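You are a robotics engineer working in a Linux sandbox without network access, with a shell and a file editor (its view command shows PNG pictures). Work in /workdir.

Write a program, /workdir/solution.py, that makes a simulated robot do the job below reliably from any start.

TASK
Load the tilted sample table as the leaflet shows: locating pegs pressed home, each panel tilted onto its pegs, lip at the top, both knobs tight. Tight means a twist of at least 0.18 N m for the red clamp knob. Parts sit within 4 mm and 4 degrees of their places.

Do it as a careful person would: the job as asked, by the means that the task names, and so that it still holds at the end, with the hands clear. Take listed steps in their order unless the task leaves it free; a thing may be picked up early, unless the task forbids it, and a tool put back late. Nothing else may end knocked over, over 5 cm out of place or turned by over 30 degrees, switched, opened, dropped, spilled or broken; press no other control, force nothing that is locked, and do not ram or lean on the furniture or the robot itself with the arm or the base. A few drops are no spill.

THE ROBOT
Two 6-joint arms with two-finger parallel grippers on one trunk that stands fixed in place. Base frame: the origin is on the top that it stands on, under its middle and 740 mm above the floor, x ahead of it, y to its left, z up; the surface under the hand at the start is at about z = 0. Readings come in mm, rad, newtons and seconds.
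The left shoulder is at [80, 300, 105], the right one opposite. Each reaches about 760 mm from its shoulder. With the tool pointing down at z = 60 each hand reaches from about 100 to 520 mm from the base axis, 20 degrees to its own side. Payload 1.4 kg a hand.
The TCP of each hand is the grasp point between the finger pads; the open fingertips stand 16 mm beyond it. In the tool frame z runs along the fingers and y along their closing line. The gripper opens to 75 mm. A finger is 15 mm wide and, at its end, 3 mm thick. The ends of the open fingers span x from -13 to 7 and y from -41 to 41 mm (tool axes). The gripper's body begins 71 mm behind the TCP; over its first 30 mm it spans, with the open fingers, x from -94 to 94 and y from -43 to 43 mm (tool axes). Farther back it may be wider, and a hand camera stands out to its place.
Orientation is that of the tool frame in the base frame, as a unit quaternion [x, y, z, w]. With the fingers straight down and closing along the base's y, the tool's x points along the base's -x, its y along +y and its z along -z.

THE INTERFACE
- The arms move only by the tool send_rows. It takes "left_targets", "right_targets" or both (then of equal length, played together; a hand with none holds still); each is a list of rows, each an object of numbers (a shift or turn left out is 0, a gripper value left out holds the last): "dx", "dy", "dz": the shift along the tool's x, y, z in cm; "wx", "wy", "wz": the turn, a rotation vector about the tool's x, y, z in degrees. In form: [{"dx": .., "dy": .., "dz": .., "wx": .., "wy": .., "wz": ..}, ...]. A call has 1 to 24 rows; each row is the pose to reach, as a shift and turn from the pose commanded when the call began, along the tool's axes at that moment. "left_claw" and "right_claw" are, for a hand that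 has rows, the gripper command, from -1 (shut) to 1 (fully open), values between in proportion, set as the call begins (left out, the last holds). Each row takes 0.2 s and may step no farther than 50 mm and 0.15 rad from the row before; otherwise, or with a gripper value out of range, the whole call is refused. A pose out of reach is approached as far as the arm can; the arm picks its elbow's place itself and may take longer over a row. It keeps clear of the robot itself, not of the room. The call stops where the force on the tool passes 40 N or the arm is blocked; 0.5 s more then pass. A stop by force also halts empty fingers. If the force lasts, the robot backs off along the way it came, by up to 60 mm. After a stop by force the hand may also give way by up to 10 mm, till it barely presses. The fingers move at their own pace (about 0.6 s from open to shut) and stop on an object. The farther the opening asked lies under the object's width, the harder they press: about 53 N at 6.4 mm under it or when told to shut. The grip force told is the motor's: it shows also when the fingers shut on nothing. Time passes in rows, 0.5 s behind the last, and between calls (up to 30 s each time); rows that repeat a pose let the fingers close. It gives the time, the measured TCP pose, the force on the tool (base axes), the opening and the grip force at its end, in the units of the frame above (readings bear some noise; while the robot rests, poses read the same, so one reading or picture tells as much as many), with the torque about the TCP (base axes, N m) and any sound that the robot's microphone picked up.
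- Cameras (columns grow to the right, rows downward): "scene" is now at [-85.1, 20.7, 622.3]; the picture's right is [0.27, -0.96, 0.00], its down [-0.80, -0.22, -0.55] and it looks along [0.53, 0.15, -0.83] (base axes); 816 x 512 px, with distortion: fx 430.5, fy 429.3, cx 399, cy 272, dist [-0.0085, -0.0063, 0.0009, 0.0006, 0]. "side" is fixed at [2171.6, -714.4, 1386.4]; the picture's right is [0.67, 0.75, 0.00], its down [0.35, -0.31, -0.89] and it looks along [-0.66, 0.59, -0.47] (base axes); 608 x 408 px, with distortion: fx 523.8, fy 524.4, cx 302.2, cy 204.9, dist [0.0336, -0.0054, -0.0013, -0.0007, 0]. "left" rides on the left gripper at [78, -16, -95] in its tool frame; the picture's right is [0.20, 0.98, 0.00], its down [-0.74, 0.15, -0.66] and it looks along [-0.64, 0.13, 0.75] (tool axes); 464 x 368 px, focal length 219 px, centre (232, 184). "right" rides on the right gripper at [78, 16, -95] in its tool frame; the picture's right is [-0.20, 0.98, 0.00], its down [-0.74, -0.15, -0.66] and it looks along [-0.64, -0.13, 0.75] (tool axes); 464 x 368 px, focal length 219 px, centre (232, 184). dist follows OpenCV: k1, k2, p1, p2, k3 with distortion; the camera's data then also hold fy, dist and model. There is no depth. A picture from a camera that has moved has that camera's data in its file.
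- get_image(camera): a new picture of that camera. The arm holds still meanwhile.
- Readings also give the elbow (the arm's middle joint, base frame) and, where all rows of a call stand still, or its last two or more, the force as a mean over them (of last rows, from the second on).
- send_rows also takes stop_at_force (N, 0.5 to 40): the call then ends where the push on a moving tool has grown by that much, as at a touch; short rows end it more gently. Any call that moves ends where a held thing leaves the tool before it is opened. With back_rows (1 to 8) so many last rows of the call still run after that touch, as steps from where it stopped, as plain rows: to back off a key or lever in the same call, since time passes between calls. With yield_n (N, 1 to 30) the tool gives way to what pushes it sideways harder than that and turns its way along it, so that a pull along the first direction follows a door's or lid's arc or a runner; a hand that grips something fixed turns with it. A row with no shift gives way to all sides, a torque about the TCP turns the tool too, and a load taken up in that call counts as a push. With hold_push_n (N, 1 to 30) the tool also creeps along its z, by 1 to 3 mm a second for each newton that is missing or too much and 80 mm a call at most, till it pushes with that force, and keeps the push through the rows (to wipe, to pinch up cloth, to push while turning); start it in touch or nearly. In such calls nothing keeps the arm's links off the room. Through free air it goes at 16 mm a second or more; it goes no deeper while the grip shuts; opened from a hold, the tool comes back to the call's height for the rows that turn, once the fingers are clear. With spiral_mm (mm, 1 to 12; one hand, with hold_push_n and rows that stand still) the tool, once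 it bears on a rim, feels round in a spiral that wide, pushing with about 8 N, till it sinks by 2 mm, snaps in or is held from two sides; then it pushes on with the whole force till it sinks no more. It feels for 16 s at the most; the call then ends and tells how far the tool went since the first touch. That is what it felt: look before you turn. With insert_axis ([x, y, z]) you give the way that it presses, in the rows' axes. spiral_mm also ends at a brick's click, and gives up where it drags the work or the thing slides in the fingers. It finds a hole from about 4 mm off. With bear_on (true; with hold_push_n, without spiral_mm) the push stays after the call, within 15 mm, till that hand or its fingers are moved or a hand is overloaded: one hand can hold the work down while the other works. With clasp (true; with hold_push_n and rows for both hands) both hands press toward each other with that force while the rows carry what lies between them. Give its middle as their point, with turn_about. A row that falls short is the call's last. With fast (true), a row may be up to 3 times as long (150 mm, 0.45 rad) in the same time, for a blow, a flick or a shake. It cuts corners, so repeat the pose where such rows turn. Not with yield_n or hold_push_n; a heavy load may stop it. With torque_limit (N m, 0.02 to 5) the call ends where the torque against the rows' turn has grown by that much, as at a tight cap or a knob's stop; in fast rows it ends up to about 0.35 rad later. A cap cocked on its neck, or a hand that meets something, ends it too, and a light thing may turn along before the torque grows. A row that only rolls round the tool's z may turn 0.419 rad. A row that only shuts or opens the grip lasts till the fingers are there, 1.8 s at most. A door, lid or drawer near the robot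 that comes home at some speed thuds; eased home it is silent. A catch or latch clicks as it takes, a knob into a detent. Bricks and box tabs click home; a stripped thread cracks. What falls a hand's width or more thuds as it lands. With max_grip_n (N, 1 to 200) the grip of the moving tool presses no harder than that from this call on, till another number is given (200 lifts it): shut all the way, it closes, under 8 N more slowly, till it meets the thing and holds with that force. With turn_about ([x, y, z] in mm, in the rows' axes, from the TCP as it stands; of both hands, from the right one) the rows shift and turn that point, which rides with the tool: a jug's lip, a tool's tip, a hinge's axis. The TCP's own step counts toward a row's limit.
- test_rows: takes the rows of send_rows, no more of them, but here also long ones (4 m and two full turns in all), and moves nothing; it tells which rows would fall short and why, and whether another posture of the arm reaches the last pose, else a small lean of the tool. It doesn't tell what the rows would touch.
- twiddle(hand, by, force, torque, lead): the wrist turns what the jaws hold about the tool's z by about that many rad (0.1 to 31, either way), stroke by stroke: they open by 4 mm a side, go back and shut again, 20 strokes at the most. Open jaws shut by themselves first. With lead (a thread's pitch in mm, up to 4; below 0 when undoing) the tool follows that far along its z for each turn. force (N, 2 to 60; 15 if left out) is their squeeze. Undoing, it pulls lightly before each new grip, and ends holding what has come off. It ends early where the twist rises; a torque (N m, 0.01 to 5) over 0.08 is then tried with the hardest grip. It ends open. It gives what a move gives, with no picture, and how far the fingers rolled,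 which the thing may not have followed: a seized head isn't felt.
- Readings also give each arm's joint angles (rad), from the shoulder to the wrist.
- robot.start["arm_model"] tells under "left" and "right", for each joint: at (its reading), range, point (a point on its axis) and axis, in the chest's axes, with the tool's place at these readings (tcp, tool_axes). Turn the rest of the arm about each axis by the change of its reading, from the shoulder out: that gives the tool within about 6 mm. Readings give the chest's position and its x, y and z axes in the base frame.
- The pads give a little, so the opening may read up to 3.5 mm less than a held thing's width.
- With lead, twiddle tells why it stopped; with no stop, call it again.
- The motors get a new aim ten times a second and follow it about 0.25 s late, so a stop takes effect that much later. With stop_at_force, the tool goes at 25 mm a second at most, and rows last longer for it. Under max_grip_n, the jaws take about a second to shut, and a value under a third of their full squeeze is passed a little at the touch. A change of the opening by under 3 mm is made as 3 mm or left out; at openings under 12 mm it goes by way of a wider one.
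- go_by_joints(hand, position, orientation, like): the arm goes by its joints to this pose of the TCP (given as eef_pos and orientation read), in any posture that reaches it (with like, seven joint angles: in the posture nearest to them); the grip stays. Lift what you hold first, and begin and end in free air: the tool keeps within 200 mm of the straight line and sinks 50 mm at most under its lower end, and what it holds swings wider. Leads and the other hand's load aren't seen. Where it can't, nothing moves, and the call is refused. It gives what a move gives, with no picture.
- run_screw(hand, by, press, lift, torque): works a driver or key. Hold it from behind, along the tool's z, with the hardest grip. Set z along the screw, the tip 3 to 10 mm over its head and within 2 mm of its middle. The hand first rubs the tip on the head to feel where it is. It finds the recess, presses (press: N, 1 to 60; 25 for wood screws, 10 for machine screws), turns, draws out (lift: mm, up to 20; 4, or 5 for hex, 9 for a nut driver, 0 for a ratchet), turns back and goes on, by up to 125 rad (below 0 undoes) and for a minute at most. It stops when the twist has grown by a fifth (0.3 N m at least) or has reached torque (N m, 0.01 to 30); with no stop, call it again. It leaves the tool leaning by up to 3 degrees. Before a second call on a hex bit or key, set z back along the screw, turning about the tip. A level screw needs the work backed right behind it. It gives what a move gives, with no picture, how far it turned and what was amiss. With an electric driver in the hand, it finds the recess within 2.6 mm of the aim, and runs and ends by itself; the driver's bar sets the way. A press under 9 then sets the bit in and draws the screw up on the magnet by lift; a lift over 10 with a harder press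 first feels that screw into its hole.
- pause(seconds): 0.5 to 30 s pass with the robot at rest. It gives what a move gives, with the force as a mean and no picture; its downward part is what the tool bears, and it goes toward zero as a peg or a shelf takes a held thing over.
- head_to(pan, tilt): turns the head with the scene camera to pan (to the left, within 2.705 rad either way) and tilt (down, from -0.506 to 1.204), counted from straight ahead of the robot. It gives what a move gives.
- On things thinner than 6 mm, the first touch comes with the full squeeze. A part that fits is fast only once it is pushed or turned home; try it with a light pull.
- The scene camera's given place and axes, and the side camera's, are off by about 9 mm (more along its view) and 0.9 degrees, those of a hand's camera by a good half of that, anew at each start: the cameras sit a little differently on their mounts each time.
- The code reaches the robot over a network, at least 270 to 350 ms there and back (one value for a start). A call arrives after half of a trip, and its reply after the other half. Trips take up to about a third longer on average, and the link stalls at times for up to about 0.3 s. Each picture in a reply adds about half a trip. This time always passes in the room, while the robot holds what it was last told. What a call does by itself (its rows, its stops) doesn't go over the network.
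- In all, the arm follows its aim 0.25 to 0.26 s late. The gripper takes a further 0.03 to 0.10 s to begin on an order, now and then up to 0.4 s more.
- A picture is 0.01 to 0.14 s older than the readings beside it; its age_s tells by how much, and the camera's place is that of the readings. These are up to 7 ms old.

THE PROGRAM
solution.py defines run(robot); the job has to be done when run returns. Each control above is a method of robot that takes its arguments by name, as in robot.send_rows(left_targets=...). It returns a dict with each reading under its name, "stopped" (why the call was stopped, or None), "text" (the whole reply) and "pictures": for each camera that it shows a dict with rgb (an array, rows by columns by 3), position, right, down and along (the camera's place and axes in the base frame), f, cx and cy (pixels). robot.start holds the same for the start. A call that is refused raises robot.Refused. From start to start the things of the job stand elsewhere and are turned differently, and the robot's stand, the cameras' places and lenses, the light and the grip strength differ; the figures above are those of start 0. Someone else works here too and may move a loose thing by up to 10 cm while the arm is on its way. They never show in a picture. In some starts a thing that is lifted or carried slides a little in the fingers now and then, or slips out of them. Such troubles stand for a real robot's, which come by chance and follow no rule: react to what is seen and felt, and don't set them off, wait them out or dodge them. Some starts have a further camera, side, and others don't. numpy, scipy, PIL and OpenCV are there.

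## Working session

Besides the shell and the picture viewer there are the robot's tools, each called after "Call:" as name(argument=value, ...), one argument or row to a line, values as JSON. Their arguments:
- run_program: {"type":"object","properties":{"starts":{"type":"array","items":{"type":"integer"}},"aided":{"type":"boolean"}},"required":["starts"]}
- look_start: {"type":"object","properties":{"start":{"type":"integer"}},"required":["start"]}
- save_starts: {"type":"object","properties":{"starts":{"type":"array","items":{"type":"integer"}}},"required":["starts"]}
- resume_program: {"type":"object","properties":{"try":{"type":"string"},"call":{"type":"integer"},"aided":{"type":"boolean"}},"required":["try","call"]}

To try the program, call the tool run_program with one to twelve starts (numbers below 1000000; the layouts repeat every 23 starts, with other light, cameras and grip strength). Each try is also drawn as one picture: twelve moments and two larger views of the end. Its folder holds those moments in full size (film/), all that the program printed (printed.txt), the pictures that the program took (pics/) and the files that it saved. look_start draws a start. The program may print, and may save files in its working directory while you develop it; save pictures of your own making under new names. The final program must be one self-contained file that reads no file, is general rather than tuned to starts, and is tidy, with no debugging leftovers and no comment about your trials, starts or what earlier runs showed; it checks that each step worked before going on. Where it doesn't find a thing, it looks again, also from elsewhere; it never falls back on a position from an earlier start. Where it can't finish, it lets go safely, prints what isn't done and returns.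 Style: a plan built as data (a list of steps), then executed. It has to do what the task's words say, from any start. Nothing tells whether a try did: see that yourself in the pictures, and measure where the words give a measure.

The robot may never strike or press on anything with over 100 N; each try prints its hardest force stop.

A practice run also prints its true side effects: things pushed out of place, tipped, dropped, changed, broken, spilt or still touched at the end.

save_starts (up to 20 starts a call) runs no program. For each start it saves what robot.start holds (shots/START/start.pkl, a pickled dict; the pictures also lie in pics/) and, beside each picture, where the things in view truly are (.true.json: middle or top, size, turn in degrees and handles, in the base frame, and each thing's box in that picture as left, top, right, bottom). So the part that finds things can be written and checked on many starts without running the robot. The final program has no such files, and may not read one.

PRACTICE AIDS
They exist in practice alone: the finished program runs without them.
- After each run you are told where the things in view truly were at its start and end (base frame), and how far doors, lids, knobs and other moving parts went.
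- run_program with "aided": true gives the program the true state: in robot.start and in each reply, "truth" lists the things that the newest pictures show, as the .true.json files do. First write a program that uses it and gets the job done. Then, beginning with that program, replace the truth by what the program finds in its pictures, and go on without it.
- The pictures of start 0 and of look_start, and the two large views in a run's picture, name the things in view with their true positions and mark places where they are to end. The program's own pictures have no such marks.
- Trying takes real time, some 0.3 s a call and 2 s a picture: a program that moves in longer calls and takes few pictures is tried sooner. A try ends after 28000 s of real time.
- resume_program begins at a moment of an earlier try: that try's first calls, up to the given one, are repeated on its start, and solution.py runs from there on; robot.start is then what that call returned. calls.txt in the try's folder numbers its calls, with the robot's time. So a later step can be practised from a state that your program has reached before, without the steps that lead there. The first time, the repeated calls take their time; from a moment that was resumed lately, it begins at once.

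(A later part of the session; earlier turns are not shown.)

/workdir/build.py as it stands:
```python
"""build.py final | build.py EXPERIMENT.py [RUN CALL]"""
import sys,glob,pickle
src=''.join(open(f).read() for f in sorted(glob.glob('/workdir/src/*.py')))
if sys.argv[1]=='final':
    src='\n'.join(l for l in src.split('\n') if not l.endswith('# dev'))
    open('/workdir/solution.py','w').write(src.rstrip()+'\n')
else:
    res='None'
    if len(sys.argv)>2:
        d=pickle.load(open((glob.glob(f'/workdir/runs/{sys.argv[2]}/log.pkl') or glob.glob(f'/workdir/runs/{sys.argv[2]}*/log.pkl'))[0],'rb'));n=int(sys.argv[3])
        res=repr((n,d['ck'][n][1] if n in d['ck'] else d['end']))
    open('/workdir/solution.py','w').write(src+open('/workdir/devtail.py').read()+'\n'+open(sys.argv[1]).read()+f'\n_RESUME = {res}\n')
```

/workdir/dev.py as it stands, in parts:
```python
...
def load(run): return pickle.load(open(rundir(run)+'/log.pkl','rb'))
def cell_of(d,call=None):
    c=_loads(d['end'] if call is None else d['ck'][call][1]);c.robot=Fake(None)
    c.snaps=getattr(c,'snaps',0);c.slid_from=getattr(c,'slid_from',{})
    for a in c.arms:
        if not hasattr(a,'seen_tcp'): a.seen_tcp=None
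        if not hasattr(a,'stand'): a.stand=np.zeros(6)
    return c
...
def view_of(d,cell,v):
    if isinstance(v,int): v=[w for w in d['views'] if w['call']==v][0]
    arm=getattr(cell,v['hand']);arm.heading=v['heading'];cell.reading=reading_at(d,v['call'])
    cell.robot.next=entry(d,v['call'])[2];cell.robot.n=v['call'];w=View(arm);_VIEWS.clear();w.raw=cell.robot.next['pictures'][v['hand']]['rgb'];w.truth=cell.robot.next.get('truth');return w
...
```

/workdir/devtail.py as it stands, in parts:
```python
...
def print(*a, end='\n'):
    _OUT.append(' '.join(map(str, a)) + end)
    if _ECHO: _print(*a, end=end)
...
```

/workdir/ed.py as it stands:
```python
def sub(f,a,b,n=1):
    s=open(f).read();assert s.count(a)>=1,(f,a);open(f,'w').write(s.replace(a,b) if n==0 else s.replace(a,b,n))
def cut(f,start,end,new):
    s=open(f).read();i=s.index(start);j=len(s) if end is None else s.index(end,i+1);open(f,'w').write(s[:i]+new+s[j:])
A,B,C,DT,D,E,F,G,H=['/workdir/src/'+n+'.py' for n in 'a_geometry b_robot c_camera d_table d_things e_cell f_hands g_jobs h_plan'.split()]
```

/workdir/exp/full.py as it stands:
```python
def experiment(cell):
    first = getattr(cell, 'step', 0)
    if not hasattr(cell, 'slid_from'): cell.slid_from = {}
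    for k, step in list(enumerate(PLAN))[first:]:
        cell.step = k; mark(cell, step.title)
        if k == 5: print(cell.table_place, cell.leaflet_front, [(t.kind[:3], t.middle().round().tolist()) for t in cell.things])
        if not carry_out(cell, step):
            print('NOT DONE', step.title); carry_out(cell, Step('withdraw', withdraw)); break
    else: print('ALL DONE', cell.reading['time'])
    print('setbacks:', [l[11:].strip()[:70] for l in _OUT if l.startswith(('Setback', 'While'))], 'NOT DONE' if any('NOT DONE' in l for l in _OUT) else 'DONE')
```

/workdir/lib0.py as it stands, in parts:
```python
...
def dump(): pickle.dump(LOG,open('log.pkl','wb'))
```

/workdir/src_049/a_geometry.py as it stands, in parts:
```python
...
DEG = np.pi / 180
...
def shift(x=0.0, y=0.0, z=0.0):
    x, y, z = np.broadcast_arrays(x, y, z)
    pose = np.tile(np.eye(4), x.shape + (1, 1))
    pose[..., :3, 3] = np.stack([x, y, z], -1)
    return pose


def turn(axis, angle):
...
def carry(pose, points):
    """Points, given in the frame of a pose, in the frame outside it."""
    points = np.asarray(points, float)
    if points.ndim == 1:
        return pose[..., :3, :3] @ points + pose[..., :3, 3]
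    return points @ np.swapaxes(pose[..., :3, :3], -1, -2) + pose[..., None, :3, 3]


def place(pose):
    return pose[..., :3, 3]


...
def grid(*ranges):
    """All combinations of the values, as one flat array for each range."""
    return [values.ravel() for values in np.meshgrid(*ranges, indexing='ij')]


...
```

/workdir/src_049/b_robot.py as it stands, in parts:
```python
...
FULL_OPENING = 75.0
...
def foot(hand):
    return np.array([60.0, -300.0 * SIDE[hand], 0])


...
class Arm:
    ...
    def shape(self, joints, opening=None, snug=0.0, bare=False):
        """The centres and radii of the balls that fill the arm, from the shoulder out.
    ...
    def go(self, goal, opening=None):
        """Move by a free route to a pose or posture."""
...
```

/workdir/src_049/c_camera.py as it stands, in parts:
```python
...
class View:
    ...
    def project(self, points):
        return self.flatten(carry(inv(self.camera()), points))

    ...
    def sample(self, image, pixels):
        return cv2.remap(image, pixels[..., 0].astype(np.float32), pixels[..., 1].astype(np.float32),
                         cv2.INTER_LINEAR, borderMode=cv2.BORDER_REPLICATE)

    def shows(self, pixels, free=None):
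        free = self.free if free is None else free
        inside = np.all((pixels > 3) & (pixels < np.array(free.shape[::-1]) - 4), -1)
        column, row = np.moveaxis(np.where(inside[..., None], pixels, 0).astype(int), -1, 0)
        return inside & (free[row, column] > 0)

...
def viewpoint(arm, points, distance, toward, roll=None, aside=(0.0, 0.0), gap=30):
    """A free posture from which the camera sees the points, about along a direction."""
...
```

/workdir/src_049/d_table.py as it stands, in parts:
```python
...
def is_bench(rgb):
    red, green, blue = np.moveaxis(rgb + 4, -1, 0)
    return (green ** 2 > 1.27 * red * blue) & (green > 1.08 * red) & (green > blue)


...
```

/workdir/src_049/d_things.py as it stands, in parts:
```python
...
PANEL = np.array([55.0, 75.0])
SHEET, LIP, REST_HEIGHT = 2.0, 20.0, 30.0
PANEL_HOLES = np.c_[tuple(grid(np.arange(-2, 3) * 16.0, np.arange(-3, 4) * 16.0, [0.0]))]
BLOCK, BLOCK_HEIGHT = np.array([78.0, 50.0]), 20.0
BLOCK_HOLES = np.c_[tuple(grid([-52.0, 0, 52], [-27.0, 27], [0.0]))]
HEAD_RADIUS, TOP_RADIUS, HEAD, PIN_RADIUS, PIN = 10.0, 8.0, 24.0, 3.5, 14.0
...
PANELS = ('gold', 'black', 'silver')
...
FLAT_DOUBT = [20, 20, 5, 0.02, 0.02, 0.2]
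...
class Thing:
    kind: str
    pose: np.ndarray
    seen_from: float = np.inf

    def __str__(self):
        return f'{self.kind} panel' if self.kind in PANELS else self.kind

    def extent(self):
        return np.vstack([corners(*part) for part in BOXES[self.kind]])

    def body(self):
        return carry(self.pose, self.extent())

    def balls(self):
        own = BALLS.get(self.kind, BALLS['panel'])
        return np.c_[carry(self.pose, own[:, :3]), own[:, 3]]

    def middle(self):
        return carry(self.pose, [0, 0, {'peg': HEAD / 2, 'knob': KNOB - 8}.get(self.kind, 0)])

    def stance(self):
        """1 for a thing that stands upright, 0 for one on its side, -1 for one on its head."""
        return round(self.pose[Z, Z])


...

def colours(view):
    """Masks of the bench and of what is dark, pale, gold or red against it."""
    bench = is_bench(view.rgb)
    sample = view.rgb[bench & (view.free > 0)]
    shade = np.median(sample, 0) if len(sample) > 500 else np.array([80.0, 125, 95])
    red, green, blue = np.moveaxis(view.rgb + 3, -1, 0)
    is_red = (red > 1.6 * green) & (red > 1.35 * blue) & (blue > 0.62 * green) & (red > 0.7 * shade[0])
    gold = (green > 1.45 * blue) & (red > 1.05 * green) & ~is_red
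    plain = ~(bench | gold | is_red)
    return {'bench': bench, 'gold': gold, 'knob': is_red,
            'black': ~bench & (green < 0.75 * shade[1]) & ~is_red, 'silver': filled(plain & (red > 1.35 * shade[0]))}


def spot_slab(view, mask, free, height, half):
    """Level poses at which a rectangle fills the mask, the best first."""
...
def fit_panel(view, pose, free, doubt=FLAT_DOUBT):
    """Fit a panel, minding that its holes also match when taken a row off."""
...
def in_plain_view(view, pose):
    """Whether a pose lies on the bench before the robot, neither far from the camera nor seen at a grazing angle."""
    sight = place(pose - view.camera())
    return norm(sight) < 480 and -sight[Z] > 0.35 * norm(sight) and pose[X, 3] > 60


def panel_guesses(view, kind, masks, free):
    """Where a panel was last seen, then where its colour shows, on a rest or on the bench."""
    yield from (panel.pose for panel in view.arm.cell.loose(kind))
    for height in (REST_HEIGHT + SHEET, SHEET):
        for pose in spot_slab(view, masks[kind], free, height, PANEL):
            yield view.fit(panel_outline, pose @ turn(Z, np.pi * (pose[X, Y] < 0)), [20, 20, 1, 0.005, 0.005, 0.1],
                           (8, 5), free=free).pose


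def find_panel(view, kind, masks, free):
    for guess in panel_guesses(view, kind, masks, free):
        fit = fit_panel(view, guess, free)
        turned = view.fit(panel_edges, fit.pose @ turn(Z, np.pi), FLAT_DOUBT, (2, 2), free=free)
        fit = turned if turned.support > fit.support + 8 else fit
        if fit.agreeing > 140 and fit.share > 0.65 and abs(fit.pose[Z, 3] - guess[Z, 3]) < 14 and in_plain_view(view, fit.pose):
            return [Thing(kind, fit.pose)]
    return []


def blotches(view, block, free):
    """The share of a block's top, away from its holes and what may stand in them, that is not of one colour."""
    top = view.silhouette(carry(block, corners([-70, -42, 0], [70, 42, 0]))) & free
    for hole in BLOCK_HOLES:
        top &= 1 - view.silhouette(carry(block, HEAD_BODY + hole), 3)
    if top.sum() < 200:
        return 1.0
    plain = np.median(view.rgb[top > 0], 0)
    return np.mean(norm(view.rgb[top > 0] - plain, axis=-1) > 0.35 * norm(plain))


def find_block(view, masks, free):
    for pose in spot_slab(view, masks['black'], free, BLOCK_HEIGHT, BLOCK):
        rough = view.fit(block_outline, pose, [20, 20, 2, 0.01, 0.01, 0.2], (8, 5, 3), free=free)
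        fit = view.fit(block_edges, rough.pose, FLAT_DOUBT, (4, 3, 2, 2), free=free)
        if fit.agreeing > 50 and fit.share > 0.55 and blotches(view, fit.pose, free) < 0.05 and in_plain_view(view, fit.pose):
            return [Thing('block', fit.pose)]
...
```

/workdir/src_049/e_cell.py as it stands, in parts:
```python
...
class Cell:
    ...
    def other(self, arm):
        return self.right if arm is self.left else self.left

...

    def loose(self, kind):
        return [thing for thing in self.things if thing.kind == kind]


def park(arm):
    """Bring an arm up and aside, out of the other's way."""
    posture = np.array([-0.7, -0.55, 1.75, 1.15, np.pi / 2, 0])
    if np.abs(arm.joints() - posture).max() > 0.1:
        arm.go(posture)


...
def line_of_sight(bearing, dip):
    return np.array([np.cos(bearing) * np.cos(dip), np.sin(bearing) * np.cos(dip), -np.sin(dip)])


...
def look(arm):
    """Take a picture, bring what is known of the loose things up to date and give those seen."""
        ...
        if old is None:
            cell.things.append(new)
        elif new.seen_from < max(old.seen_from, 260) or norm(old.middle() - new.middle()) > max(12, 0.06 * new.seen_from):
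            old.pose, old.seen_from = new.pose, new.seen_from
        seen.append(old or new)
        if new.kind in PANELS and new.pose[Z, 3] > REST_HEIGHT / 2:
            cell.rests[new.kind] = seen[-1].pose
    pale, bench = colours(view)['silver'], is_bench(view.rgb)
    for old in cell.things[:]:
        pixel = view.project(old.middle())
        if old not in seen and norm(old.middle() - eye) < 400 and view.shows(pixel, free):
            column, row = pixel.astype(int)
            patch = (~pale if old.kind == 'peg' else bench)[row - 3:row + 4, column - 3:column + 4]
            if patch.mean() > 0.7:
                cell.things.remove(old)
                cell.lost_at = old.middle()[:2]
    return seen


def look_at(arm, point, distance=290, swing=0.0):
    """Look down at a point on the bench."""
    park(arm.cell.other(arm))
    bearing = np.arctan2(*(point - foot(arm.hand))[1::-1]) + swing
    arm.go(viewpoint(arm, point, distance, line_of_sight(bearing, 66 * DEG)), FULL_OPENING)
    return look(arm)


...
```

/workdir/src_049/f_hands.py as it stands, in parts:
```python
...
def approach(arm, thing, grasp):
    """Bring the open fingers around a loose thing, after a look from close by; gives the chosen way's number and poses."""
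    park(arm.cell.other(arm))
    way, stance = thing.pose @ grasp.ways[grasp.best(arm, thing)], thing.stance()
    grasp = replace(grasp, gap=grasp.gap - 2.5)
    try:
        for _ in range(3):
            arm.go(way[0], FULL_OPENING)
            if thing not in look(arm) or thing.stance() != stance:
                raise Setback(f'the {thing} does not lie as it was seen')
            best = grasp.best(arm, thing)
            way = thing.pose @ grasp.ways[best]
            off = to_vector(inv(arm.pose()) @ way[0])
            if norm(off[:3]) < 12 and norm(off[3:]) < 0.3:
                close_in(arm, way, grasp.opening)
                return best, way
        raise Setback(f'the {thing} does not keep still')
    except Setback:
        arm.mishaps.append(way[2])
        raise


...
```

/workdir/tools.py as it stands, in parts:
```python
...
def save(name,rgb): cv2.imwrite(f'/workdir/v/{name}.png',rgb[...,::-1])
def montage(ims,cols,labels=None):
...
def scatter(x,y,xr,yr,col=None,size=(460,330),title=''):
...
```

View /workdir/v/a129.png

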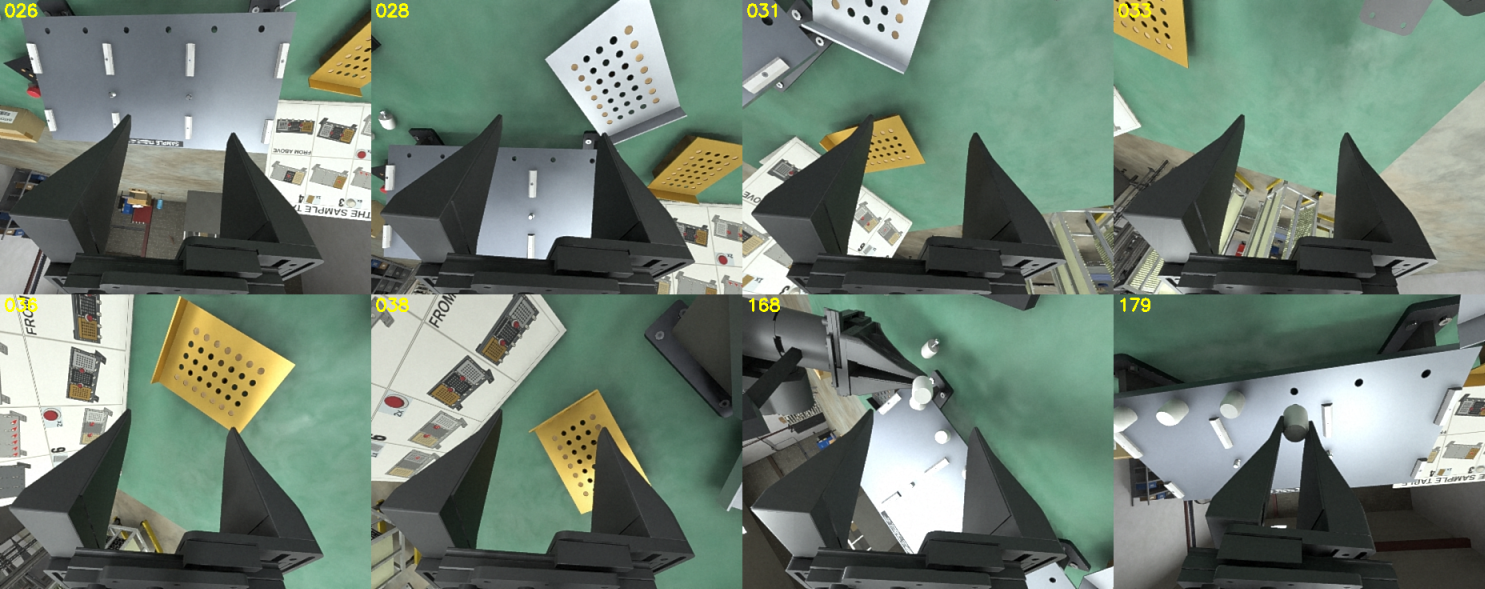

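```bash
cd /workdir && export OMP_NUM_THREADS=1 && cat > t60.py <<'E'
from dev import *
import types
ims=[]
for n in ('028','031','036','038'):
    rgb=cv2.imread(f'runs/050_start129/pics/{n}_left.png')[...,::-1]
    v=types.SimpleNamespace(rgb=cv2.GaussianBlur(rgb.astype(np.float32),(0,0),.6),free=np.ones(rgb.shape[:2],np.uint8))
    m=colours(v);im=np.zeros_like(rgb);im[m['gold']]=(255,200,0);im[m['silver']]=(255,255,255);im[m['bench']]=(0,90,0);im[m['black']]=(60,60,90);ims.append(im)
save('m129',cv2.resize(montage(ims,4),None,fx=.7,fy=.7,interpolation=cv2.INTER_AREA))
E
python3 t60.py
cat > t61.py <<'E'
from dev import *
L=pickle.load(open('layouts.pkl','rb'))
GAPS=np.c_[tuple(grid(np.arange(-2.5,3)*16.0,np.arange(-3.5,4)*16.0,[0.0]))]
out=[]
runs=sorted(glob.glob('runs/04[3-8]_start*/log.pkl'))
for f in runs[int(sys.argv[1])::2]:
    d=pickle.load(open(f,'rb'))
    if d['first']!=0: continue
    st=int(f.split('start')[1].split('/')[0]);c=cell_of(d)
    marks={t:k for k,(t,_) in d['ck'].items()}
    poses={}
    for name,p,yaw,_ in L[st%23]:
        if 'sample panel' in name: poses[name.split()[0]]=shift(p[0],p[1],32)@turn(Z,yaw*DEG)
    for v in d['views'][17 if 0 else 0:]:
        w=None
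        for kind,P in poses.items():
            m=marks.get(f'tilt the {kind} panel onto its pegs',10**6)
            if v['call']>m+7: continue
            if w is None: w=view_of(d,c,v)
            if not in_plain_view(w,P) or w.shows(w.project(carry(P,GAPS))).mean()<.25: continue
            fit=fit_panel(w,P,w.free)
            if fit.agreeing>140 and fit.share>.65:
                px=w.project(carry(fit.pose,GAPS));px=px[w.shows(px)]
                if len(px)<3: continue
                col=w.sample(w.rgb,px[None])[0]
                b=is_bench(w.rgb)&(w.free>0);shade=np.median(w.rgb[b],0) if b.sum()>500 else np.array([80.,125,95])
                out.append((st,v['call'],kind,col,shade))
    pickle.dump(out,open(f'pc{sys.argv[1]}.pkl','wb'))
E
(timeout 560 python3 t61.py 0 & timeout 560 python3 t61.py 1; wait); python3 -c "
import pickle;o=pickle.load(open('pc0.pkl','rb'))+pickle.load(open('pc1.pkl','rb'));print(len(o),len({x[0] for x in o}))"
```

```text
1187 47
```

View /workdir/v/m129.png

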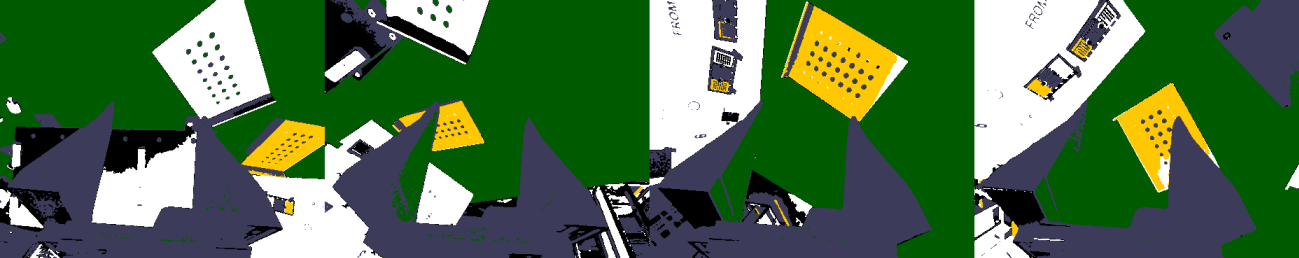

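```bash
cd /workdir && export OMP_NUM_THREADS=1 && ls runs/050_start129/pics | grep left.png | tail -22 | tr '\n' ' '; cat > t62.py <<'E'
from dev import *
import types
o=pickle.load(open('pc0.pkl','rb'))+pickle.load(open('pc1.pkl','rb'))
K=[PANELS.index(x[2]) for x in o]
med=np.array([np.median(x[3],0) for x in o]);sh=np.array([x[4] for x in o])
lo=np.array([np.percentile(x[3][:,1],25) for x in o])
rb=np.array([np.median((x[3][:,0]+3)/(x[3][:,2]+3)) for x in o])
rb75=np.array([np.percentile((x[3][:,0]+3)/(x[3][:,2]+3),75) for x in o])
a=scatter(np.log(rb),np.log(med[:,1]/sh[:,1]),(-.6,1.8),(-2,1.5),K,title='log r/b vs log g/shade')
b=scatter(np.log(rb75),np.log(lo/sh[:,1]),(-.6,1.8),(-2,1.5),K,title='75% / 25%')
fs=sorted(glob.glob('runs/050_start129/pics/*_left.png'))[-17]
print(fs)
rgb=cv2.imread(fs)[...,::-1]
save('c',montage([a,b,rgb],3))
for k in range(3):
    m=np.array(K)==k;print(PANELS[k],m.sum(),np.percentile(rb[m],[0,1,50,99,100]),np.percentile((med[:,1]/sh[:,1])[m],[0,1,50,99,100]))
E
python3 t62.py
```

```text
179_left.png 213_left.png 226_left.png 272_left.png 282_left.png 296_left.png 305_left.png 307_left.png 317_left.png 322_left.png 357_left.png 359_left.png 361_left.png 363_left.png 365_left.png 367_left.png 369_left.png 371_left.png 375_left.png 377_left.png 379_left.png 381_left.png runs/050_start129/pics/296_left.png
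gold 289 [1.77 2.04 2.53 3.07 3.25] [0.98 1.03 1.28 1.82 2.2 ]
black 325 [0.88 0.89 1.   1.19 1.19] [0.23 0.28 0.47 0.95 1.1 ]
silver 573 [0.91 0.92 1.   1.15 1.19] [1.21 1.27 1.71 2.39 2.53]
```

View /workdir/v/c.png

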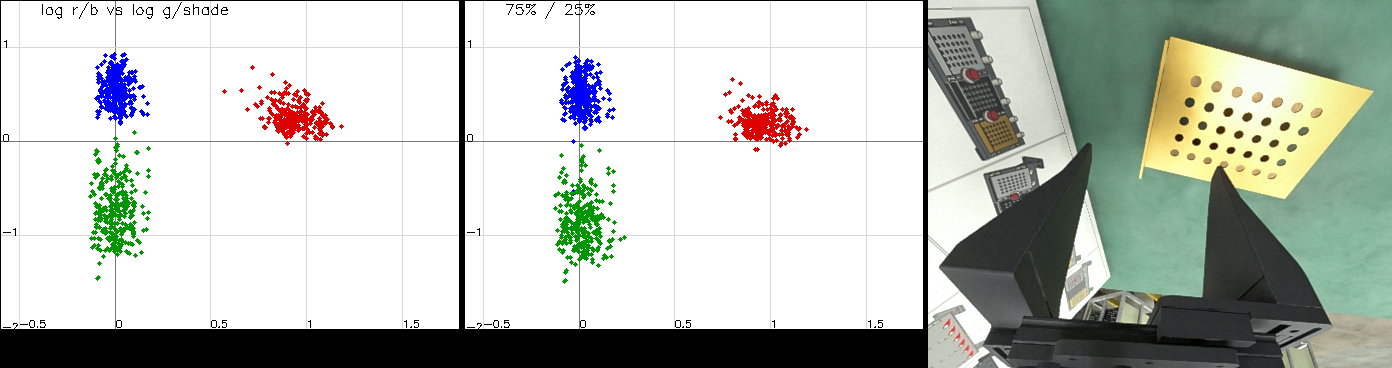

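```bash
cd /workdir && python3 - <<'E'
import glob,cv2,numpy as np
fs=sorted(glob.glob('runs/050_start128/pics/*_left.png'))
print([f[-12:-9] for f in fs])
sel=[f for f in fs if 255<int(f[-12:-9])<400][:12]
ims=[]
for f in sel:
    im=cv2.imread(f).copy()
    cv2.putText(im,f[-12:-9],(5,20),0,0.7,(0,255,255),2);ims.append(im)
while len(ims)%4: ims.append(ims[0]*0)
cv2.imwrite('v/a128.png',cv2.resize(np.vstack([np.hstack(ims[i:i+4]) for i in range(0,len(ims),4)]),None,fx=0.75,fy=0.75,interpolation=cv2.INTER_AREA))
E
```

```text
['000', '004', '006', '009', '011', '014', '017', '019', '022', '024', '027', '029', '032', '034', '038', '153', '165', '195', '206', '233', '243', '293', '302', '319', '326', '329', '341', '343', '353', '358', '399', '401', '408', '410', '420', '424', '444', '450', '466', '653']
```

View /workdir/v/a128.png

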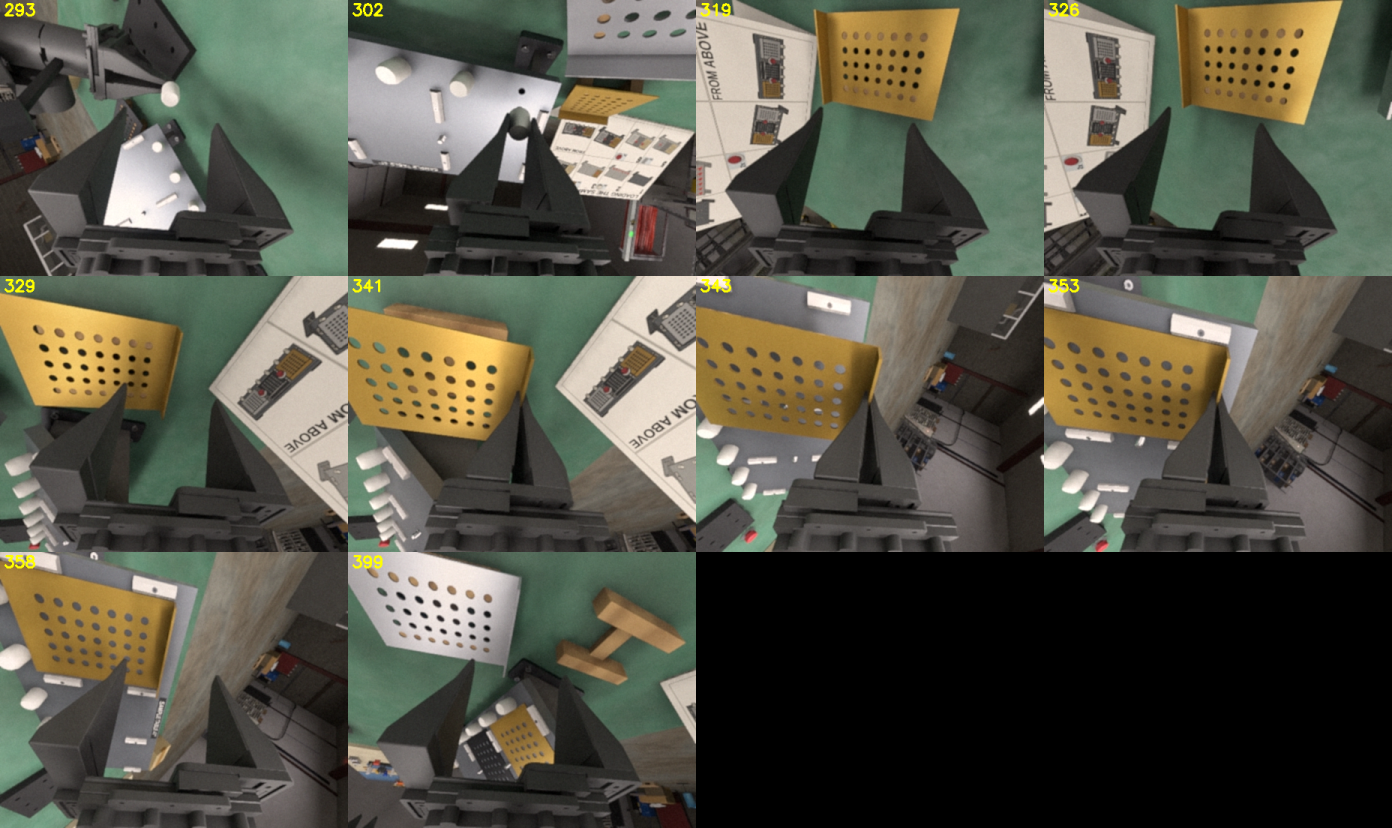

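```bash
cd /workdir && export OMP_NUM_THREADS=1 && python3 - <<'E'
from ed import *
sub(D,"""PANEL_HOLES = np.c_[tuple(grid(np.arange(-2, 3) * 16.0, np.arange(-3, 4) * 16.0, [0.0]))]
""","""PANEL_HOLES = np.c_[tuple(grid(np.arange(-2, 3) * 16.0, np.arange(-3, 4) * 16.0, [0.0]))]
PANEL_WEBS = np.c_[tuple(grid(np.arange(-2.5, 3) * 16, np.arange(-3.5, 4) * 16, [0.0]))]
""")
sub(D,"""    seen_from: float = np.inf

""","""    seen_from: float = np.inf
    misses: int = 0    # the close looks in a row that did not show it

""")
sub(D,"""def colours(view):
    \"\"\"Masks of the bench and of what is dark, pale, gold or red against it.\"\"\"
    bench = is_bench(view.rgb)
    sample = view.rgb[bench & (view.free > 0)]
    shade = np.median(sample, 0) if len(sample) > 500 else np.array([80.0, 125, 95])
""","""def bench_shade(view):
    sample = view.rgb[is_bench(view.rgb) & (view.free > 0)]
    return np.median(sample, 0) if len(sample) > 500 else np.array([80.0, 125, 95])


def colours(view):
    \"\"\"Masks of the bench and of what is dark, pale, gold or red against it.\"\"\"
    bench, shade = is_bench(view.rgb), bench_shade(view)
""")
cut(D,"def panel_guesses(","def blotches(",'''def panel_guesses(view, kind, masks, free):
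    """Where a panel was last seen, then where its colour shows not far from there, on a rest or on the bench."""
    known = [panel.pose for panel in view.arm.cell.loose(kind)]
    yield from known
    for height in (REST_HEIGHT + SHEET, SHEET):
        for pose in spot_slab(view, masks[kind], free, height, PANEL):
            if all(norm(place(pose - old)) < 150 for old in known):
                yield view.fit(panel_outline, pose @ turn(Z, np.pi * (pose[X, Y] < 0)), [20, 20, 1, 0.005, 0.005, 0.1],
                               (8, 5), free=free).pose


def has_colour(view, kind, pose):
    """Whether the sheet between a panel's holes has the colour of its kind where the light glares least."""
    pixels = view.project(carry(pose, PANEL_WEBS))
    if view.shows(pixels).sum() < 6:
        return False
    red, green, blue = view.sample(view.rgb, pixels[None, view.shows(pixels)])[0].T + 3
    if np.percentile(red / blue, 75) > 1.5:
        return kind == 'gold'
    lightness = np.percentile(green, 25) / bench_shade(view)[1]
    return kind == 'black' and lightness < 1.15 or kind == 'silver' and lightness > 0.95


def find_panel(view, kind, masks, free):
    for guess in panel_guesses(view, kind, masks, free):
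        fit = fit_panel(view, guess, free)
        turned = view.fit(panel_edges, fit.pose @ turn(Z, np.pi), FLAT_DOUBT, (2, 2), free=free)
        fit = turned if turned.support > fit.support + 8 else fit
        if (fit.agreeing > 140 and fit.share > 0.65 and abs(fit.pose[Z, 3] - guess[Z, 3]) < 14
                and in_plain_view(view, fit.pose) and has_colour(view, kind, fit.pose)):
            return [Thing(kind, fit.pose)]
    return []


''')
sub(E,"""    def loose(self, kind):
        return [thing for thing in self.things if thing.kind == kind]
""","""    def loose(self, kind):
        return [thing for thing in self.things if thing.kind == kind]

    def forget(self, thing):
        self.things = [other for other in self.things if other is not thing]
        self.lost_at = thing.middle()[:2]
""")
sub(E,"""    for old in cell.things[:]:
""","""    for old in cell.things:
""")
sub(E,"""                cell.things.remove(old)
                cell.lost_at = old.middle()[:2]
    return seen
""","""                cell.forget(old)
    return seen


def still_there(arm, thing):
    \"\"\"Look for a thing from close by. One that does not show three times running has to be searched for anew.\"\"\"
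    thing.misses = 0 if thing in look(arm) else thing.misses + 1
    if thing.misses >= 3:
        arm.cell.forget(thing)
    return not thing.misses
""")
sub(F,"if thing not in look(arm) or thing.stance() != stance:","if not still_there(arm, thing) or thing.stance() != stance:")
E
grep -n "look_at(arm, panel" src/f_hands.py
cat > t63.py <<'E'
from dev import *
o=pickle.load(open('pc0.pkl','rb'))+pickle.load(open('pc1.pkl','rb'))
import collections
C=collections.Counter()
for st,call,kind,col,shade in o:
    r,g,b=col.T+3
    li=np.percentile(g,25)/shade[1]
    acc=('few',) if len(r)<6 else ('gold',) if np.percentile(r/b,75)>1.5 else tuple(k for k,ok in (('black',li<1.15),('silver',li>.95)) if ok)
    C[kind,acc]+=1
print(C)
rgb=cv2.imread('runs/050_start129/pics/296_left.png')[...,::-1].astype(float)
m=np.zeros(rgb.shape[:2],np.uint8);cv2.fillConvexPoly(m,np.array([(255,50),(430,95),(350,190),(222,160)]),1)
r,g,b=rgb[m>0].T+3;print(np.percentile(r/b,[25,50,75]))
E
python3 t63.py
```

```text
191:    if panel not in look_at(arm, panel.middle(), 220):
207:    look_at(arm, panel.middle(), 220)
Counter({('silver', ('silver',)): 569, ('black', ('black',)): 324, ('gold', ('gold',)): 289, ('silver', ('black',)): 3, ('black', ('black', 'silver')): 1, ('silver', ('black', 'silver')): 1})
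[1.26 1.5  1.71]
```

```bash
cd /workdir && cat > t63.py <<'E'
from dev import *
o=pickle.load(open('pc0.pkl','rb'))+pickle.load(open('pc1.pkl','rb'))
for q in (75,85,90):
    for k in PANELS:
        v=np.array([np.percentile((x[3][:,0]+3)/(x[3][:,2]+3),q) for x in o if x[2]==k]);print(q,k,np.sort(v)[[0,1,2,-3,-2,-1]])
for q in (25,40,50):
    for k in PANELS[1:]:
        v=np.array([np.percentile(x[3][:,1]+3,q)/x[4][1] for x in o if x[2]==k]);print(q,k,np.sort(v)[[0,1,2,3,4,-5,-4,-3,-2,-1]])
for x in o:
    if x[2]=='silver' and np.percentile(x[3][:,1]+3,25)/x[4][1]<1.15: print(x[0],x[1],len(x[3]),x[4],np.sort(x[3][:,1]).round()[::4])
E
python3 t63.py
```

```text
75 gold [2.09 2.14 2.19 3.16 3.16 3.28]
75 black [0.89 0.89 0.9  1.2  1.24 1.27]
75 silver [0.91 0.91 0.92 1.17 1.19 1.2 ]
85 gold [2.17 2.21 2.22 3.19 3.19 3.32]
85 black [0.89 0.89 0.9  1.27 1.27 1.46]
85 silver [0.91 0.92 0.92 1.19 1.19 1.21]
90 gold [2.18 2.24 2.25 3.22 3.24 3.32]
90 black [0.89 0.89 0.9  1.28 1.29 1.48]
90 silver [0.91 0.92 0.92 1.21 1.33 1.47]
25 black [0.26 0.26 0.27 0.28 0.29 0.85 0.88 0.89 0.93 0.98]
25 silver [0.6  0.6  0.61 1.02 1.17 2.37 2.37 2.4  2.4  2.47]
40 black [0.26 0.26 0.29 0.29 0.3  0.92 0.93 0.95 1.03 1.05]
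40 silver [1.21 1.22 1.22 1.22 1.22 2.44 2.46 2.47 2.48 2.51]
50 black [0.27 0.27 0.3  0.3  0.32 0.97 0.98 1.01 1.06 1.13]
50 silver [1.23 1.23 1.24 1.25 1.25 2.5  2.53 2.53 2.55 2.56]
20 383 48 [ 99.32 130.41 114.54] [ 43.  67.  76. 146. 180. 191. 195. 197. 197. 198. 199. 199.]
20 396 42 [112.26 147.2  129.24] [ 25.  65.  79.  91. 214. 222. 226. 226. 227. 228. 228.]
20 408 40 [116.18 152.12 133.67] [ 22.  68.  85.  97. 219. 230. 231. 233. 234. 235.]
20 418 40 [117.72 154.06 135.42] [ 43.  71.  86.  98. 227. 232. 236. 237. 238. 239.]
```

```bash
cd /workdir && export OMP_NUM_THREADS=1 && python3 - <<'E'
from ed import *
sub(D,"""    if np.percentile(red / blue, 75) > 1.5:
        return kind == 'gold'
    lightness = np.percentile(green, 25) / bench_shade(view)[1]
    return kind == 'black' and lightness < 1.15 or kind == 'silver' and lightness > 0.95
""","""    if np.percentile(red / blue, 75) > 1.45:
        return kind == 'gold'
    lightness = np.percentile(green, 40) / bench_shade(view)[1]
    return kind == 'black' and lightness < 1.25 or kind == 'silver' and lightness > 1.1
""")
sub(F,"""    if panel not in look_at(arm, panel.middle(), 220):
        raise""","""    face(arm, panel.middle(), 220, 0.5 * panel.misses)
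    if not still_there(arm, panel):
        raise""")
sub(E,'''def look_at(arm, point, distance=290, swing=0.0):
    """Look down at a point on the bench."""
    park(arm.cell.other(arm))
    bearing = np.arctan2(*(point - foot(arm.hand))[1::-1]) + swing
    arm.go(viewpoint(arm, point, distance, line_of_sight(bearing, 66 * DEG)), FULL_OPENING)
    return look(arm)
''','''def face(arm, point, distance, swing):
    """Aim an arm's camera down at a point on the bench."""
    park(arm.cell.other(arm))
    bearing = np.arctan2(*(point - foot(arm.hand))[1::-1]) + swing
    arm.go(viewpoint(arm, point, distance, line_of_sight(bearing, 66 * DEG)), FULL_OPENING)


def look_at(arm, point, distance=290, swing=0.0):
    face(arm, point, distance, swing)
    look(arm)
''')
E
grep -n "look_at(\|look(" src/*.py; python3 build.py exp/full.py; python3 -c "import solution"
```

```text
src/e_cell.py:125:def look(arm):
src/e_cell.py:157:    thing.misses = 0 if thing in look(arm) else thing.misses + 1
src/e_cell.py:170:def look_at(arm, point, distance=290, swing=0.0):
src/e_cell.py:172:    look(arm)
src/e_cell.py:182:        look_at(getattr(cell, hand), np.array([x, y, 15.0]))
src/e_cell.py:202:            look_at(cell.left if y > 60 else cell.right, np.array([x, y, 15.0]), distance, swing)
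src/f_hands.py:208:    look_at(arm, panel.middle(), 220)
src/f_hands.py:269:    look(arm)
```

Call:
run_program(
  starts=[129,133,134,135,136,137],
)

```text
start 129: the program ran to its end; ended at 1328 s after 632 calls; force stops 0; side effects: none; picture: runs/051_start129/film.png
truly, at the start (base frame, mm): silver sample panel middle [222.0, 279.0, 41.0], turned -56.0 degrees; gold sample panel middle [392.0, 453.0, 41.0], turned -102.0 degrees; black sample panel middle [484.0, -189.0, 41.0], turned -76.0 degrees; white locating peg middle [116.0, -86.0, 25.0], turned -68.0 degrees; white locating peg middle [294.0, -114.0, 10.0], turned -20.0 degrees; white locating peg middle [135.0, -134.0, 25.0], turned -68.0 degrees; white locating peg middle [337.0, -205.0, 10.0], turned 81.0 degrees; white locating peg middle [285.0, -244.0, 10.0], turned 61.0 degrees; white locating peg middle [205.0, -162.0, 25.0], turned -68.0 degrees; red clamp knob middle [540.0, -303.0, 13.0], turned -120.0 degrees; red clamp knob middle [612.0, -287.0, 13.0], turned 165.0 degrees; panel rest middle [222.0, 279.0, 15.0], turned -56.0 degrees; panel rest middle [484.0, -189.0, 15.0], turned -76.0 degrees; panel rest middle [392.0, 453.0, 15.0], turned -102.0 degrees; peg block middle [160.0, -124.0, 10.0], turned -68.0 degrees; batch tag carton middle [700.0, -535.0, 45.0], turned -101.0 degrees
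truly, at the end (base frame, mm): silver sample panel middle [382.0, -25.0, 133.0], turned -90.0 degrees; gold sample panel middle [382.0, 227.0, 133.0], turned -90.0 degrees; black sample panel middle [382.0, 98.0, 133.0], turned -90.0 degrees; white locating peg middle [328.0, 5.0, 67.0], turned -102.0 degrees; white locating peg middle [329.0, 195.0, 67.0], turned -104.0 degrees; white locating peg middle [328.0, 69.0, 67.0], turned -127.0 degrees; white locating peg middle [329.0, 131.0, 67.0], turned -103.0 degrees; white locating peg middle [329.0, 257.0, 67.0], turned -138.0 degrees; white locating peg middle [328.0, -57.0, 67.0], turned -89.0 degrees; red clamp knob middle [383.0, 163.0, 139.0], turned 25.0 degrees; red clamp knob middle [383.0, 37.0, 139.0], turned 126.0 degrees; panel rest middle [222.0, 279.0, 15.0], turned -56.0 degrees; peg block middle [160.0, -124.0, 10.0], turned -68.0 degrees; panel rest middle [484.0, -190.0, 15.0], turned -76.0 degrees; panel rest middle [391.0, 453.0, 15.0], turned -102.0 degrees
setbacks: [] DONE

calls 632 pictures 77 cpu 59.6

start 133: the program ran to its end; ended at 1314 s after 624 calls; force stops 0; side effects: none; picture: runs/051_start133/film.png
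truly, at the start (base frame, mm): silver sample panel middle [223.0, 443.0, 41.0], turned -98.0 degrees; gold sample panel middle [427.0, 452.0, 41.0], turned -87.0 degrees; black sample panel middle [570.0, -204.0, 41.0], turned -68.0 degrees; white locating peg middle [244.0, -168.0, 25.0], turned -124.0 degrees; white locating peg middle [289.0, -198.0, 25.0], turned -124.0 degrees; white locating peg middle [215.0, -211.0, 25.0], turned -124.0 degrees; white locating peg middle [260.0, -241.0, 25.0], turned -124.0 degrees; white locating peg middle [186.0, -255.0, 25.0], turned -124.0 degrees; white locating peg middle [376.0, -279.0, 10.0], turned 155.0 degrees; red clamp knob middle [349.0, -421.0, 13.0], turned -79.0 degrees; red clamp knob middle [536.0, -416.0, 13.0], turned 141.0 degrees; panel rest middle [223.0, 443.0, 15.0], turned -98.0 degrees; peg block middle [237.0, -226.0, 10.0], turned -124.0 degrees; panel rest middle [570.0, -204.0, 15.0], turned -68.0 degrees; panel rest middle [427.0, 452.0, 15.0], turned -87.0 degrees; leaflet middle [639.0, 418.0, 133.0], turned -90.0 degrees
truly, at the end (base frame, mm): silver sample panel middle [382.0, -24.0, 133.0], turned -90.0 degrees; gold sample panel middle [382.0, 226.0, 133.0], turned -90.0 degrees; black sample panel middle [382.0, 99.0, 133.0], turned -90.0 degrees; white locating peg middle [329.0, 5.0, 67.0], turned -132.0 degrees; white locating peg middle [329.0, -57.0, 67.0], turned -107.0 degrees; white locating peg middle [329.0, 131.0, 67.0], turned -44.0 degrees; white locating peg middle [329.0, 69.0, 67.0], turned -63.0 degrees; white locating peg middle [329.0, 257.0, 67.0], turned -106.0 degrees; white locating peg middle [329.0, 195.0, 67.0], turned -104.0 degrees; red clamp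 knob middle [383.0, 163.0, 139.0], turned -46.0 degrees; red clamp knob middle [383.0, 37.0, 139.0], turned 121.0 degrees; peg block middle [237.0, -226.0, 10.0], turned -124.0 degrees; panel rest middle [223.0, 443.0, 15.0], turned -98.0 degrees
setbacks: [] DONE

calls 624 pictures 78 cpu 55.6

start 134: the program ran to its end; ended at 882 s after 415 calls; force stops 0; side effects: none; picture: runs/051_start134/film.png
truly, at the start (base frame, mm): silver sample panel middle [271.0, 353.0, 41.0], turned -90.0 degrees; gold sample panel middle [443.0, 384.0, 41.0], turned -82.0 degrees; black sample panel middle [599.0, -115.0, 41.0], turned -126.0 degrees; white locating peg middle [332.0, 20.0, 10.0], turned -83.0 degrees; white locating peg middle [331.0, -170.0, 25.0], turned -91.0 degrees; white locating peg middle [129.0, -168.0, 10.0], turned -70.0 degrees; white locating peg middle [330.0, -222.0, 25.0], turned -91.0 degrees; white locating peg middle [175.0, -234.0, 10.0], turned -39.0 degrees; white locating peg middle [409.0, -202.0, 10.0], turned -101.0 degrees; red clamp knob middle [334.0, -367.0, 13.0], turned -24.0 degrees; red clamp knob middle [508.0, -317.0, 13.0], turned 47.0 degrees; panel rest middle [271.0, 353.0, 15.0], turned -90.0 degrees; peg block middle [303.0, -222.0, 10.0], turned -91.0 degrees; panel rest middle [443.0, 384.0, 15.0], turned -82.0 degrees; panel rest middle [599.0, -115.0, 15.0], turned -126.0 degrees; batch tag carton middle [750.0, -535.0, 45.0], turned -101.0 degrees
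truly, at the end (base frame, mm): silver sample panel middle [271.0, 353.0, 41.0], turned -90.0 degrees; gold sample panel middle [443.0, 384.0, 41.0], turned -82.0 degrees; black sample panel middle [599.0, -115.0, 41.0], turned -126.0 degrees; white locating peg middle [332.0, 20.0, 10.0], turned -83.0 degrees; white locating peg middle [379.0, 69.0, 67.0], turned -113.0 degrees; white locating peg middle [379.0, 195.0, 67.0], turned 82.0 degrees; white locating peg middle [379.0, -57.0, 67.0], turned 127.0 degrees; white locating peg middle [379.0, 131.0, 67.0], turned 69.0 degrees; white locating peg middle [379.0, 5.0, 67.0], turned -47.0 degrees; red clamp knob middle [334.0, -367.0, 13.0], turned -24.0 degrees; red clamp knob middle [508.0, -317.0, 13.0], turned 47.0 degrees; panel rest middle [271.0, 353.0, 15.0], turned -90.0 degrees; panel rest middle [443.0, 384.0, 15.0], turned -82.0 degrees; peg block middle [303.0, -222.0, 10.0], turned -91.0 degrees
ss peg 1 home": no peg can be taken.', '"press peg 1 home": no peg can be taken.', '"press peg 1 home": no peg can be taken.', '"press peg 1 home": no peg can be taken.', '"press peg 1 home": no peg can be taken.', '"press peg 1 home": no peg can be taken.', '"press peg 1 home": no peg can be taken.', '"press peg 1 home": no peg can be taken.', '"press peg 1 home": no peg can be taken.'] NOT DONE

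calls 415 pictures 60 cpu 69.1

start 135: the program ran to its end; ended at 1306 s after 603 calls; force stops 0; side effects: none; picture: runs/051_start135/film.png
truly, at the start (base frame, mm): silver sample panel middle [240.0, 305.0, 41.0], turned -125.0 degrees; gold sample panel middle [468.0, 389.0, 41.0], turned -58.0 degrees; black sample panel middle [597.0, -131.0, 41.0], turned -114.0 degrees; white locating peg middle [442.0, -160.0, 10.0], turned 118.0 degrees; white locating peg middle [321.0, -38.0, 10.0], turned -103.0 degrees; white locating peg middle [263.0, -234.0, 10.0], turned -93.0 degrees; white locating peg middle [420.0, -238.0, 10.0], turned 56.0 degrees; white locating peg middle [132.0, -127.0, 25.0], turned -118.0 degrees; white locating peg middle [180.0, -152.0, 25.0], turned -118.0 degrees; red clamp knob middle [351.0, -312.0, 13.0], turned 61.0 degrees; red clamp knob middle [402.0, -403.0, 13.0], turned -154.0 degrees; panel rest middle [240.0, 305.0, 15.0], turned -125.0 degrees; panel rest middle [468.0, 389.0, 15.0], turned -58.0 degrees; panel rest middle [597.0, -131.0, 15.0], turned -114.0 degrees; peg block middle [180.0, -94.0, 10.0], turned -118.0 degrees; batch tag carton middle [750.0, -535.0, 45.0], turned -101.0 degrees
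truly, at the end (base frame, mm): silver sample panel middle [432.0, -24.0, 133.0], turned -90.0 degrees; gold sample panel middle [432.0, 226.0, 133.0], turned -90.0 degrees; black sample panel middle [432.0, 101.0, 133.0], turned -90.0 degrees; white locating peg middle [378.0, 195.0, 67.0], turned -95.0 degrees; white locating peg middle [378.0, 257.0, 67.0], turned -97.0 degrees; white locating peg middle [378.0, 69.0, 67.0], turned -77.0 degrees; white locating peg middle [378.0, 131.0, 67.0], turned -87.0 degrees; white locating peg middle [379.0, 5.0, 67.0], turned -178.0 degrees; white locating peg middle [379.0, -57.0, 67.0], turned -138.0 degrees; red clamp knob middle [433.0, 163.0, 139.0], turned 70.0 degrees; red clamp knob middle [433.0, 37.0, 139.0], turned -9.0 degrees; panel rest middle [240.0, 305.0, 15.0], turned -125.0 degrees; peg block middle [180.0, -94.0, 10.0], turned -118.0 degrees; panel rest middle [468.0, 389.0, 15.0], turned -58.0 degrees
setbacks: [] DONE

calls 603 pictures 80 cpu 60.0

start 136: the program ran to its end; ended at 1351 s after 603 calls; force stops 0; side effects: none; picture: runs/051_start136/film.png
truly, at the start (base frame, mm): silver sample panel middle [273.0, 368.0, 41.0], turned -89.0 degrees; gold sample panel middle [504.0, 420.0, 41.0], turned -99.0 degrees; black sample panel middle [535.0, -138.0, 41.0], turned -67.0 degrees; white locating peg middle [100.0, -32.0, 10.0], turned 113.0 degrees; white locating peg middle [323.0, -7.0, 10.0], turned 165.0 degrees; white locating peg middle [299.0, -155.0, 25.0], turned -90.0 degrees; white locating peg middle [353.0, -154.0, 25.0], turned -90.0 degrees; white locating peg middle [222.0, -172.0, 10.0], turned 38.0 degrees; red clamp knob middle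 [370.0, -284.0, 13.0], turned -52.0 degrees; red clamp knob middle [511.0, -264.0, 13.0], turned -177.0 degrees; panel rest middle [273.0, 368.0, 15.0], turned -89.0 degrees; peg block middle [326.0, -154.0, 10.0], turned -90.0 degrees; panel rest middle [504.0, 420.0, 15.0], turned -99.0 degrees; panel rest middle [535.0, -138.0, 15.0], turned -67.0 degrees; batch tag carton middle [750.0, -485.0, 45.0], turned -101.0 degrees; leaflet middle [718.0, 601.0, 133.0], turned -92.0 degrees
truly, at the end (base frame, mm): silver sample panel middle [432.0, 24.0, 133.0], turned -90.0 degrees; gold sample panel middle [432.0, 278.0, 133.0], turned -90.0 degrees; black sample panel middle [432.0, 150.0, 133.0], turned -90.0 degrees; white locating peg middle [379.0, 245.0, 67.0], turned -118.0 degrees; white locating peg middle [378.0, 307.0, 67.0], turned -67.0 degrees; white locating peg middle [378.0, -7.0, 67.0], turned -61.0 degrees; white locating peg middle [378.0, 55.0, 67.0], turned -52.0 degrees; white locating peg middle [378.0, 119.0, 67.0], turned -97.0 degrees; white locating peg middle [378.0, 181.0, 67.0], turned -120.0 degrees; red clamp knob middle [433.0, 213.0, 139.0], turned -43.0 degrees; red clamp knob middle [433.0, 87.0, 139.0], turned -25.0 degrees; panel rest middle [273.0, 368.0, 15.0], turned -89.0 degrees; peg block middle [326.0, -155.0, 10.0], turned -89.0 degrees; panel rest middle [504.0, 420.0, 15.0], turned -99.0 degrees
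setbacks: ['"press peg 1 home": the right hand cannot get at the peg.', '"press peg 1 home": the right hand cannot get at the peg.'] DONE

calls 603 pictures 84 cpu 65.3

start 137: the program ran to its end; ended at 1503 s after 661 calls; force stops 0; side effects: none; picture: runs/051_start137/film.png
truly, at the start (base frame, mm): silver sample panel middle [244.0, 258.0, 41.0], turned -89.0 degrees; gold sample panel middle [469.0, 342.0, 41.0], turned -111.0 degrees; black sample panel middle [459.0, -296.0, 41.0], turned -71.0 degrees; white locating peg middle [181.0, -125.0, 10.0], turned 5.0 degrees; white locating peg middle [262.0, -113.0, 10.0], turned -151.0 degrees; white locating peg middle [221.0, -340.0, 25.0], turned -89.0 degrees; white locating peg middle [275.0, -339.0, 25.0], turned -89.0 degrees; white locating peg middle [154.0, -394.0, 10.0], turned 18.0 degrees; white locating peg middle [276.0, -391.0, 25.0], turned -89.0 degrees; red clamp knob middle [358.0, -498.0, 13.0], turned 12.0 degrees; red clamp knob middle [427.0, -456.0, 13.0], turned 65.0 degrees; panel rest middle [469.0, 342.0, 15.0], turned -111.0 degrees; panel rest middle [244.0, 258.0, 15.0], turned -89.0 degrees; leaflet middle [678.0, 414.0, 133.0], turned -92.0 degrees; peg block middle [248.0, -340.0, 10.0], turned -89.0 degrees; panel rest middle [459.0, -296.0, 15.0], turned -71.0 degrees
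truly, at the end (base frame, mm): silver sample panel middle [382.0, -125.0, 133.0], turned -90.0 degrees; gold sample panel middle [382.0, 128.0, 133.0], turned -90.0 degrees; black sample panel middle [382.0, -1.0, 133.0], turned -90.0 degrees; white locating peg middle [328.0, 157.0, 67.0], turned 3.0 degrees; white locating peg middle [329.0, 95.0, 67.0], turned 62.0 degrees; white locating peg middle [328.0, -31.0, 67.0], turned -129.0 degrees; white locating peg middle [329.0, -95.0, 67.0], turned -110.0 degrees; white locating peg middle [328.0, 31.0, 67.0], turned -63.0 degrees; white locating peg middle [328.0, -157.0, 67.0], turned 41.0 degrees; red clamp knob middle [383.0, 63.0, 139.0], turned -37.0 degrees; red clamp knob middle [383.0, -63.0, 139.0], turned 39.0 degrees; peg block middle [247.0, -340.0, 10.0], turned -89.0 degrees; panel rest middle [243.0, 258.0, 15.0], turned -89.0 degrees; panel rest middle [458.0, -296.0, 15.0], turned -71.0 degrees
setbacks: ['"press peg 3 home": the peg does not lie as it was seen.'] DONE

calls 661 pictures 103 cpu 90.9
```

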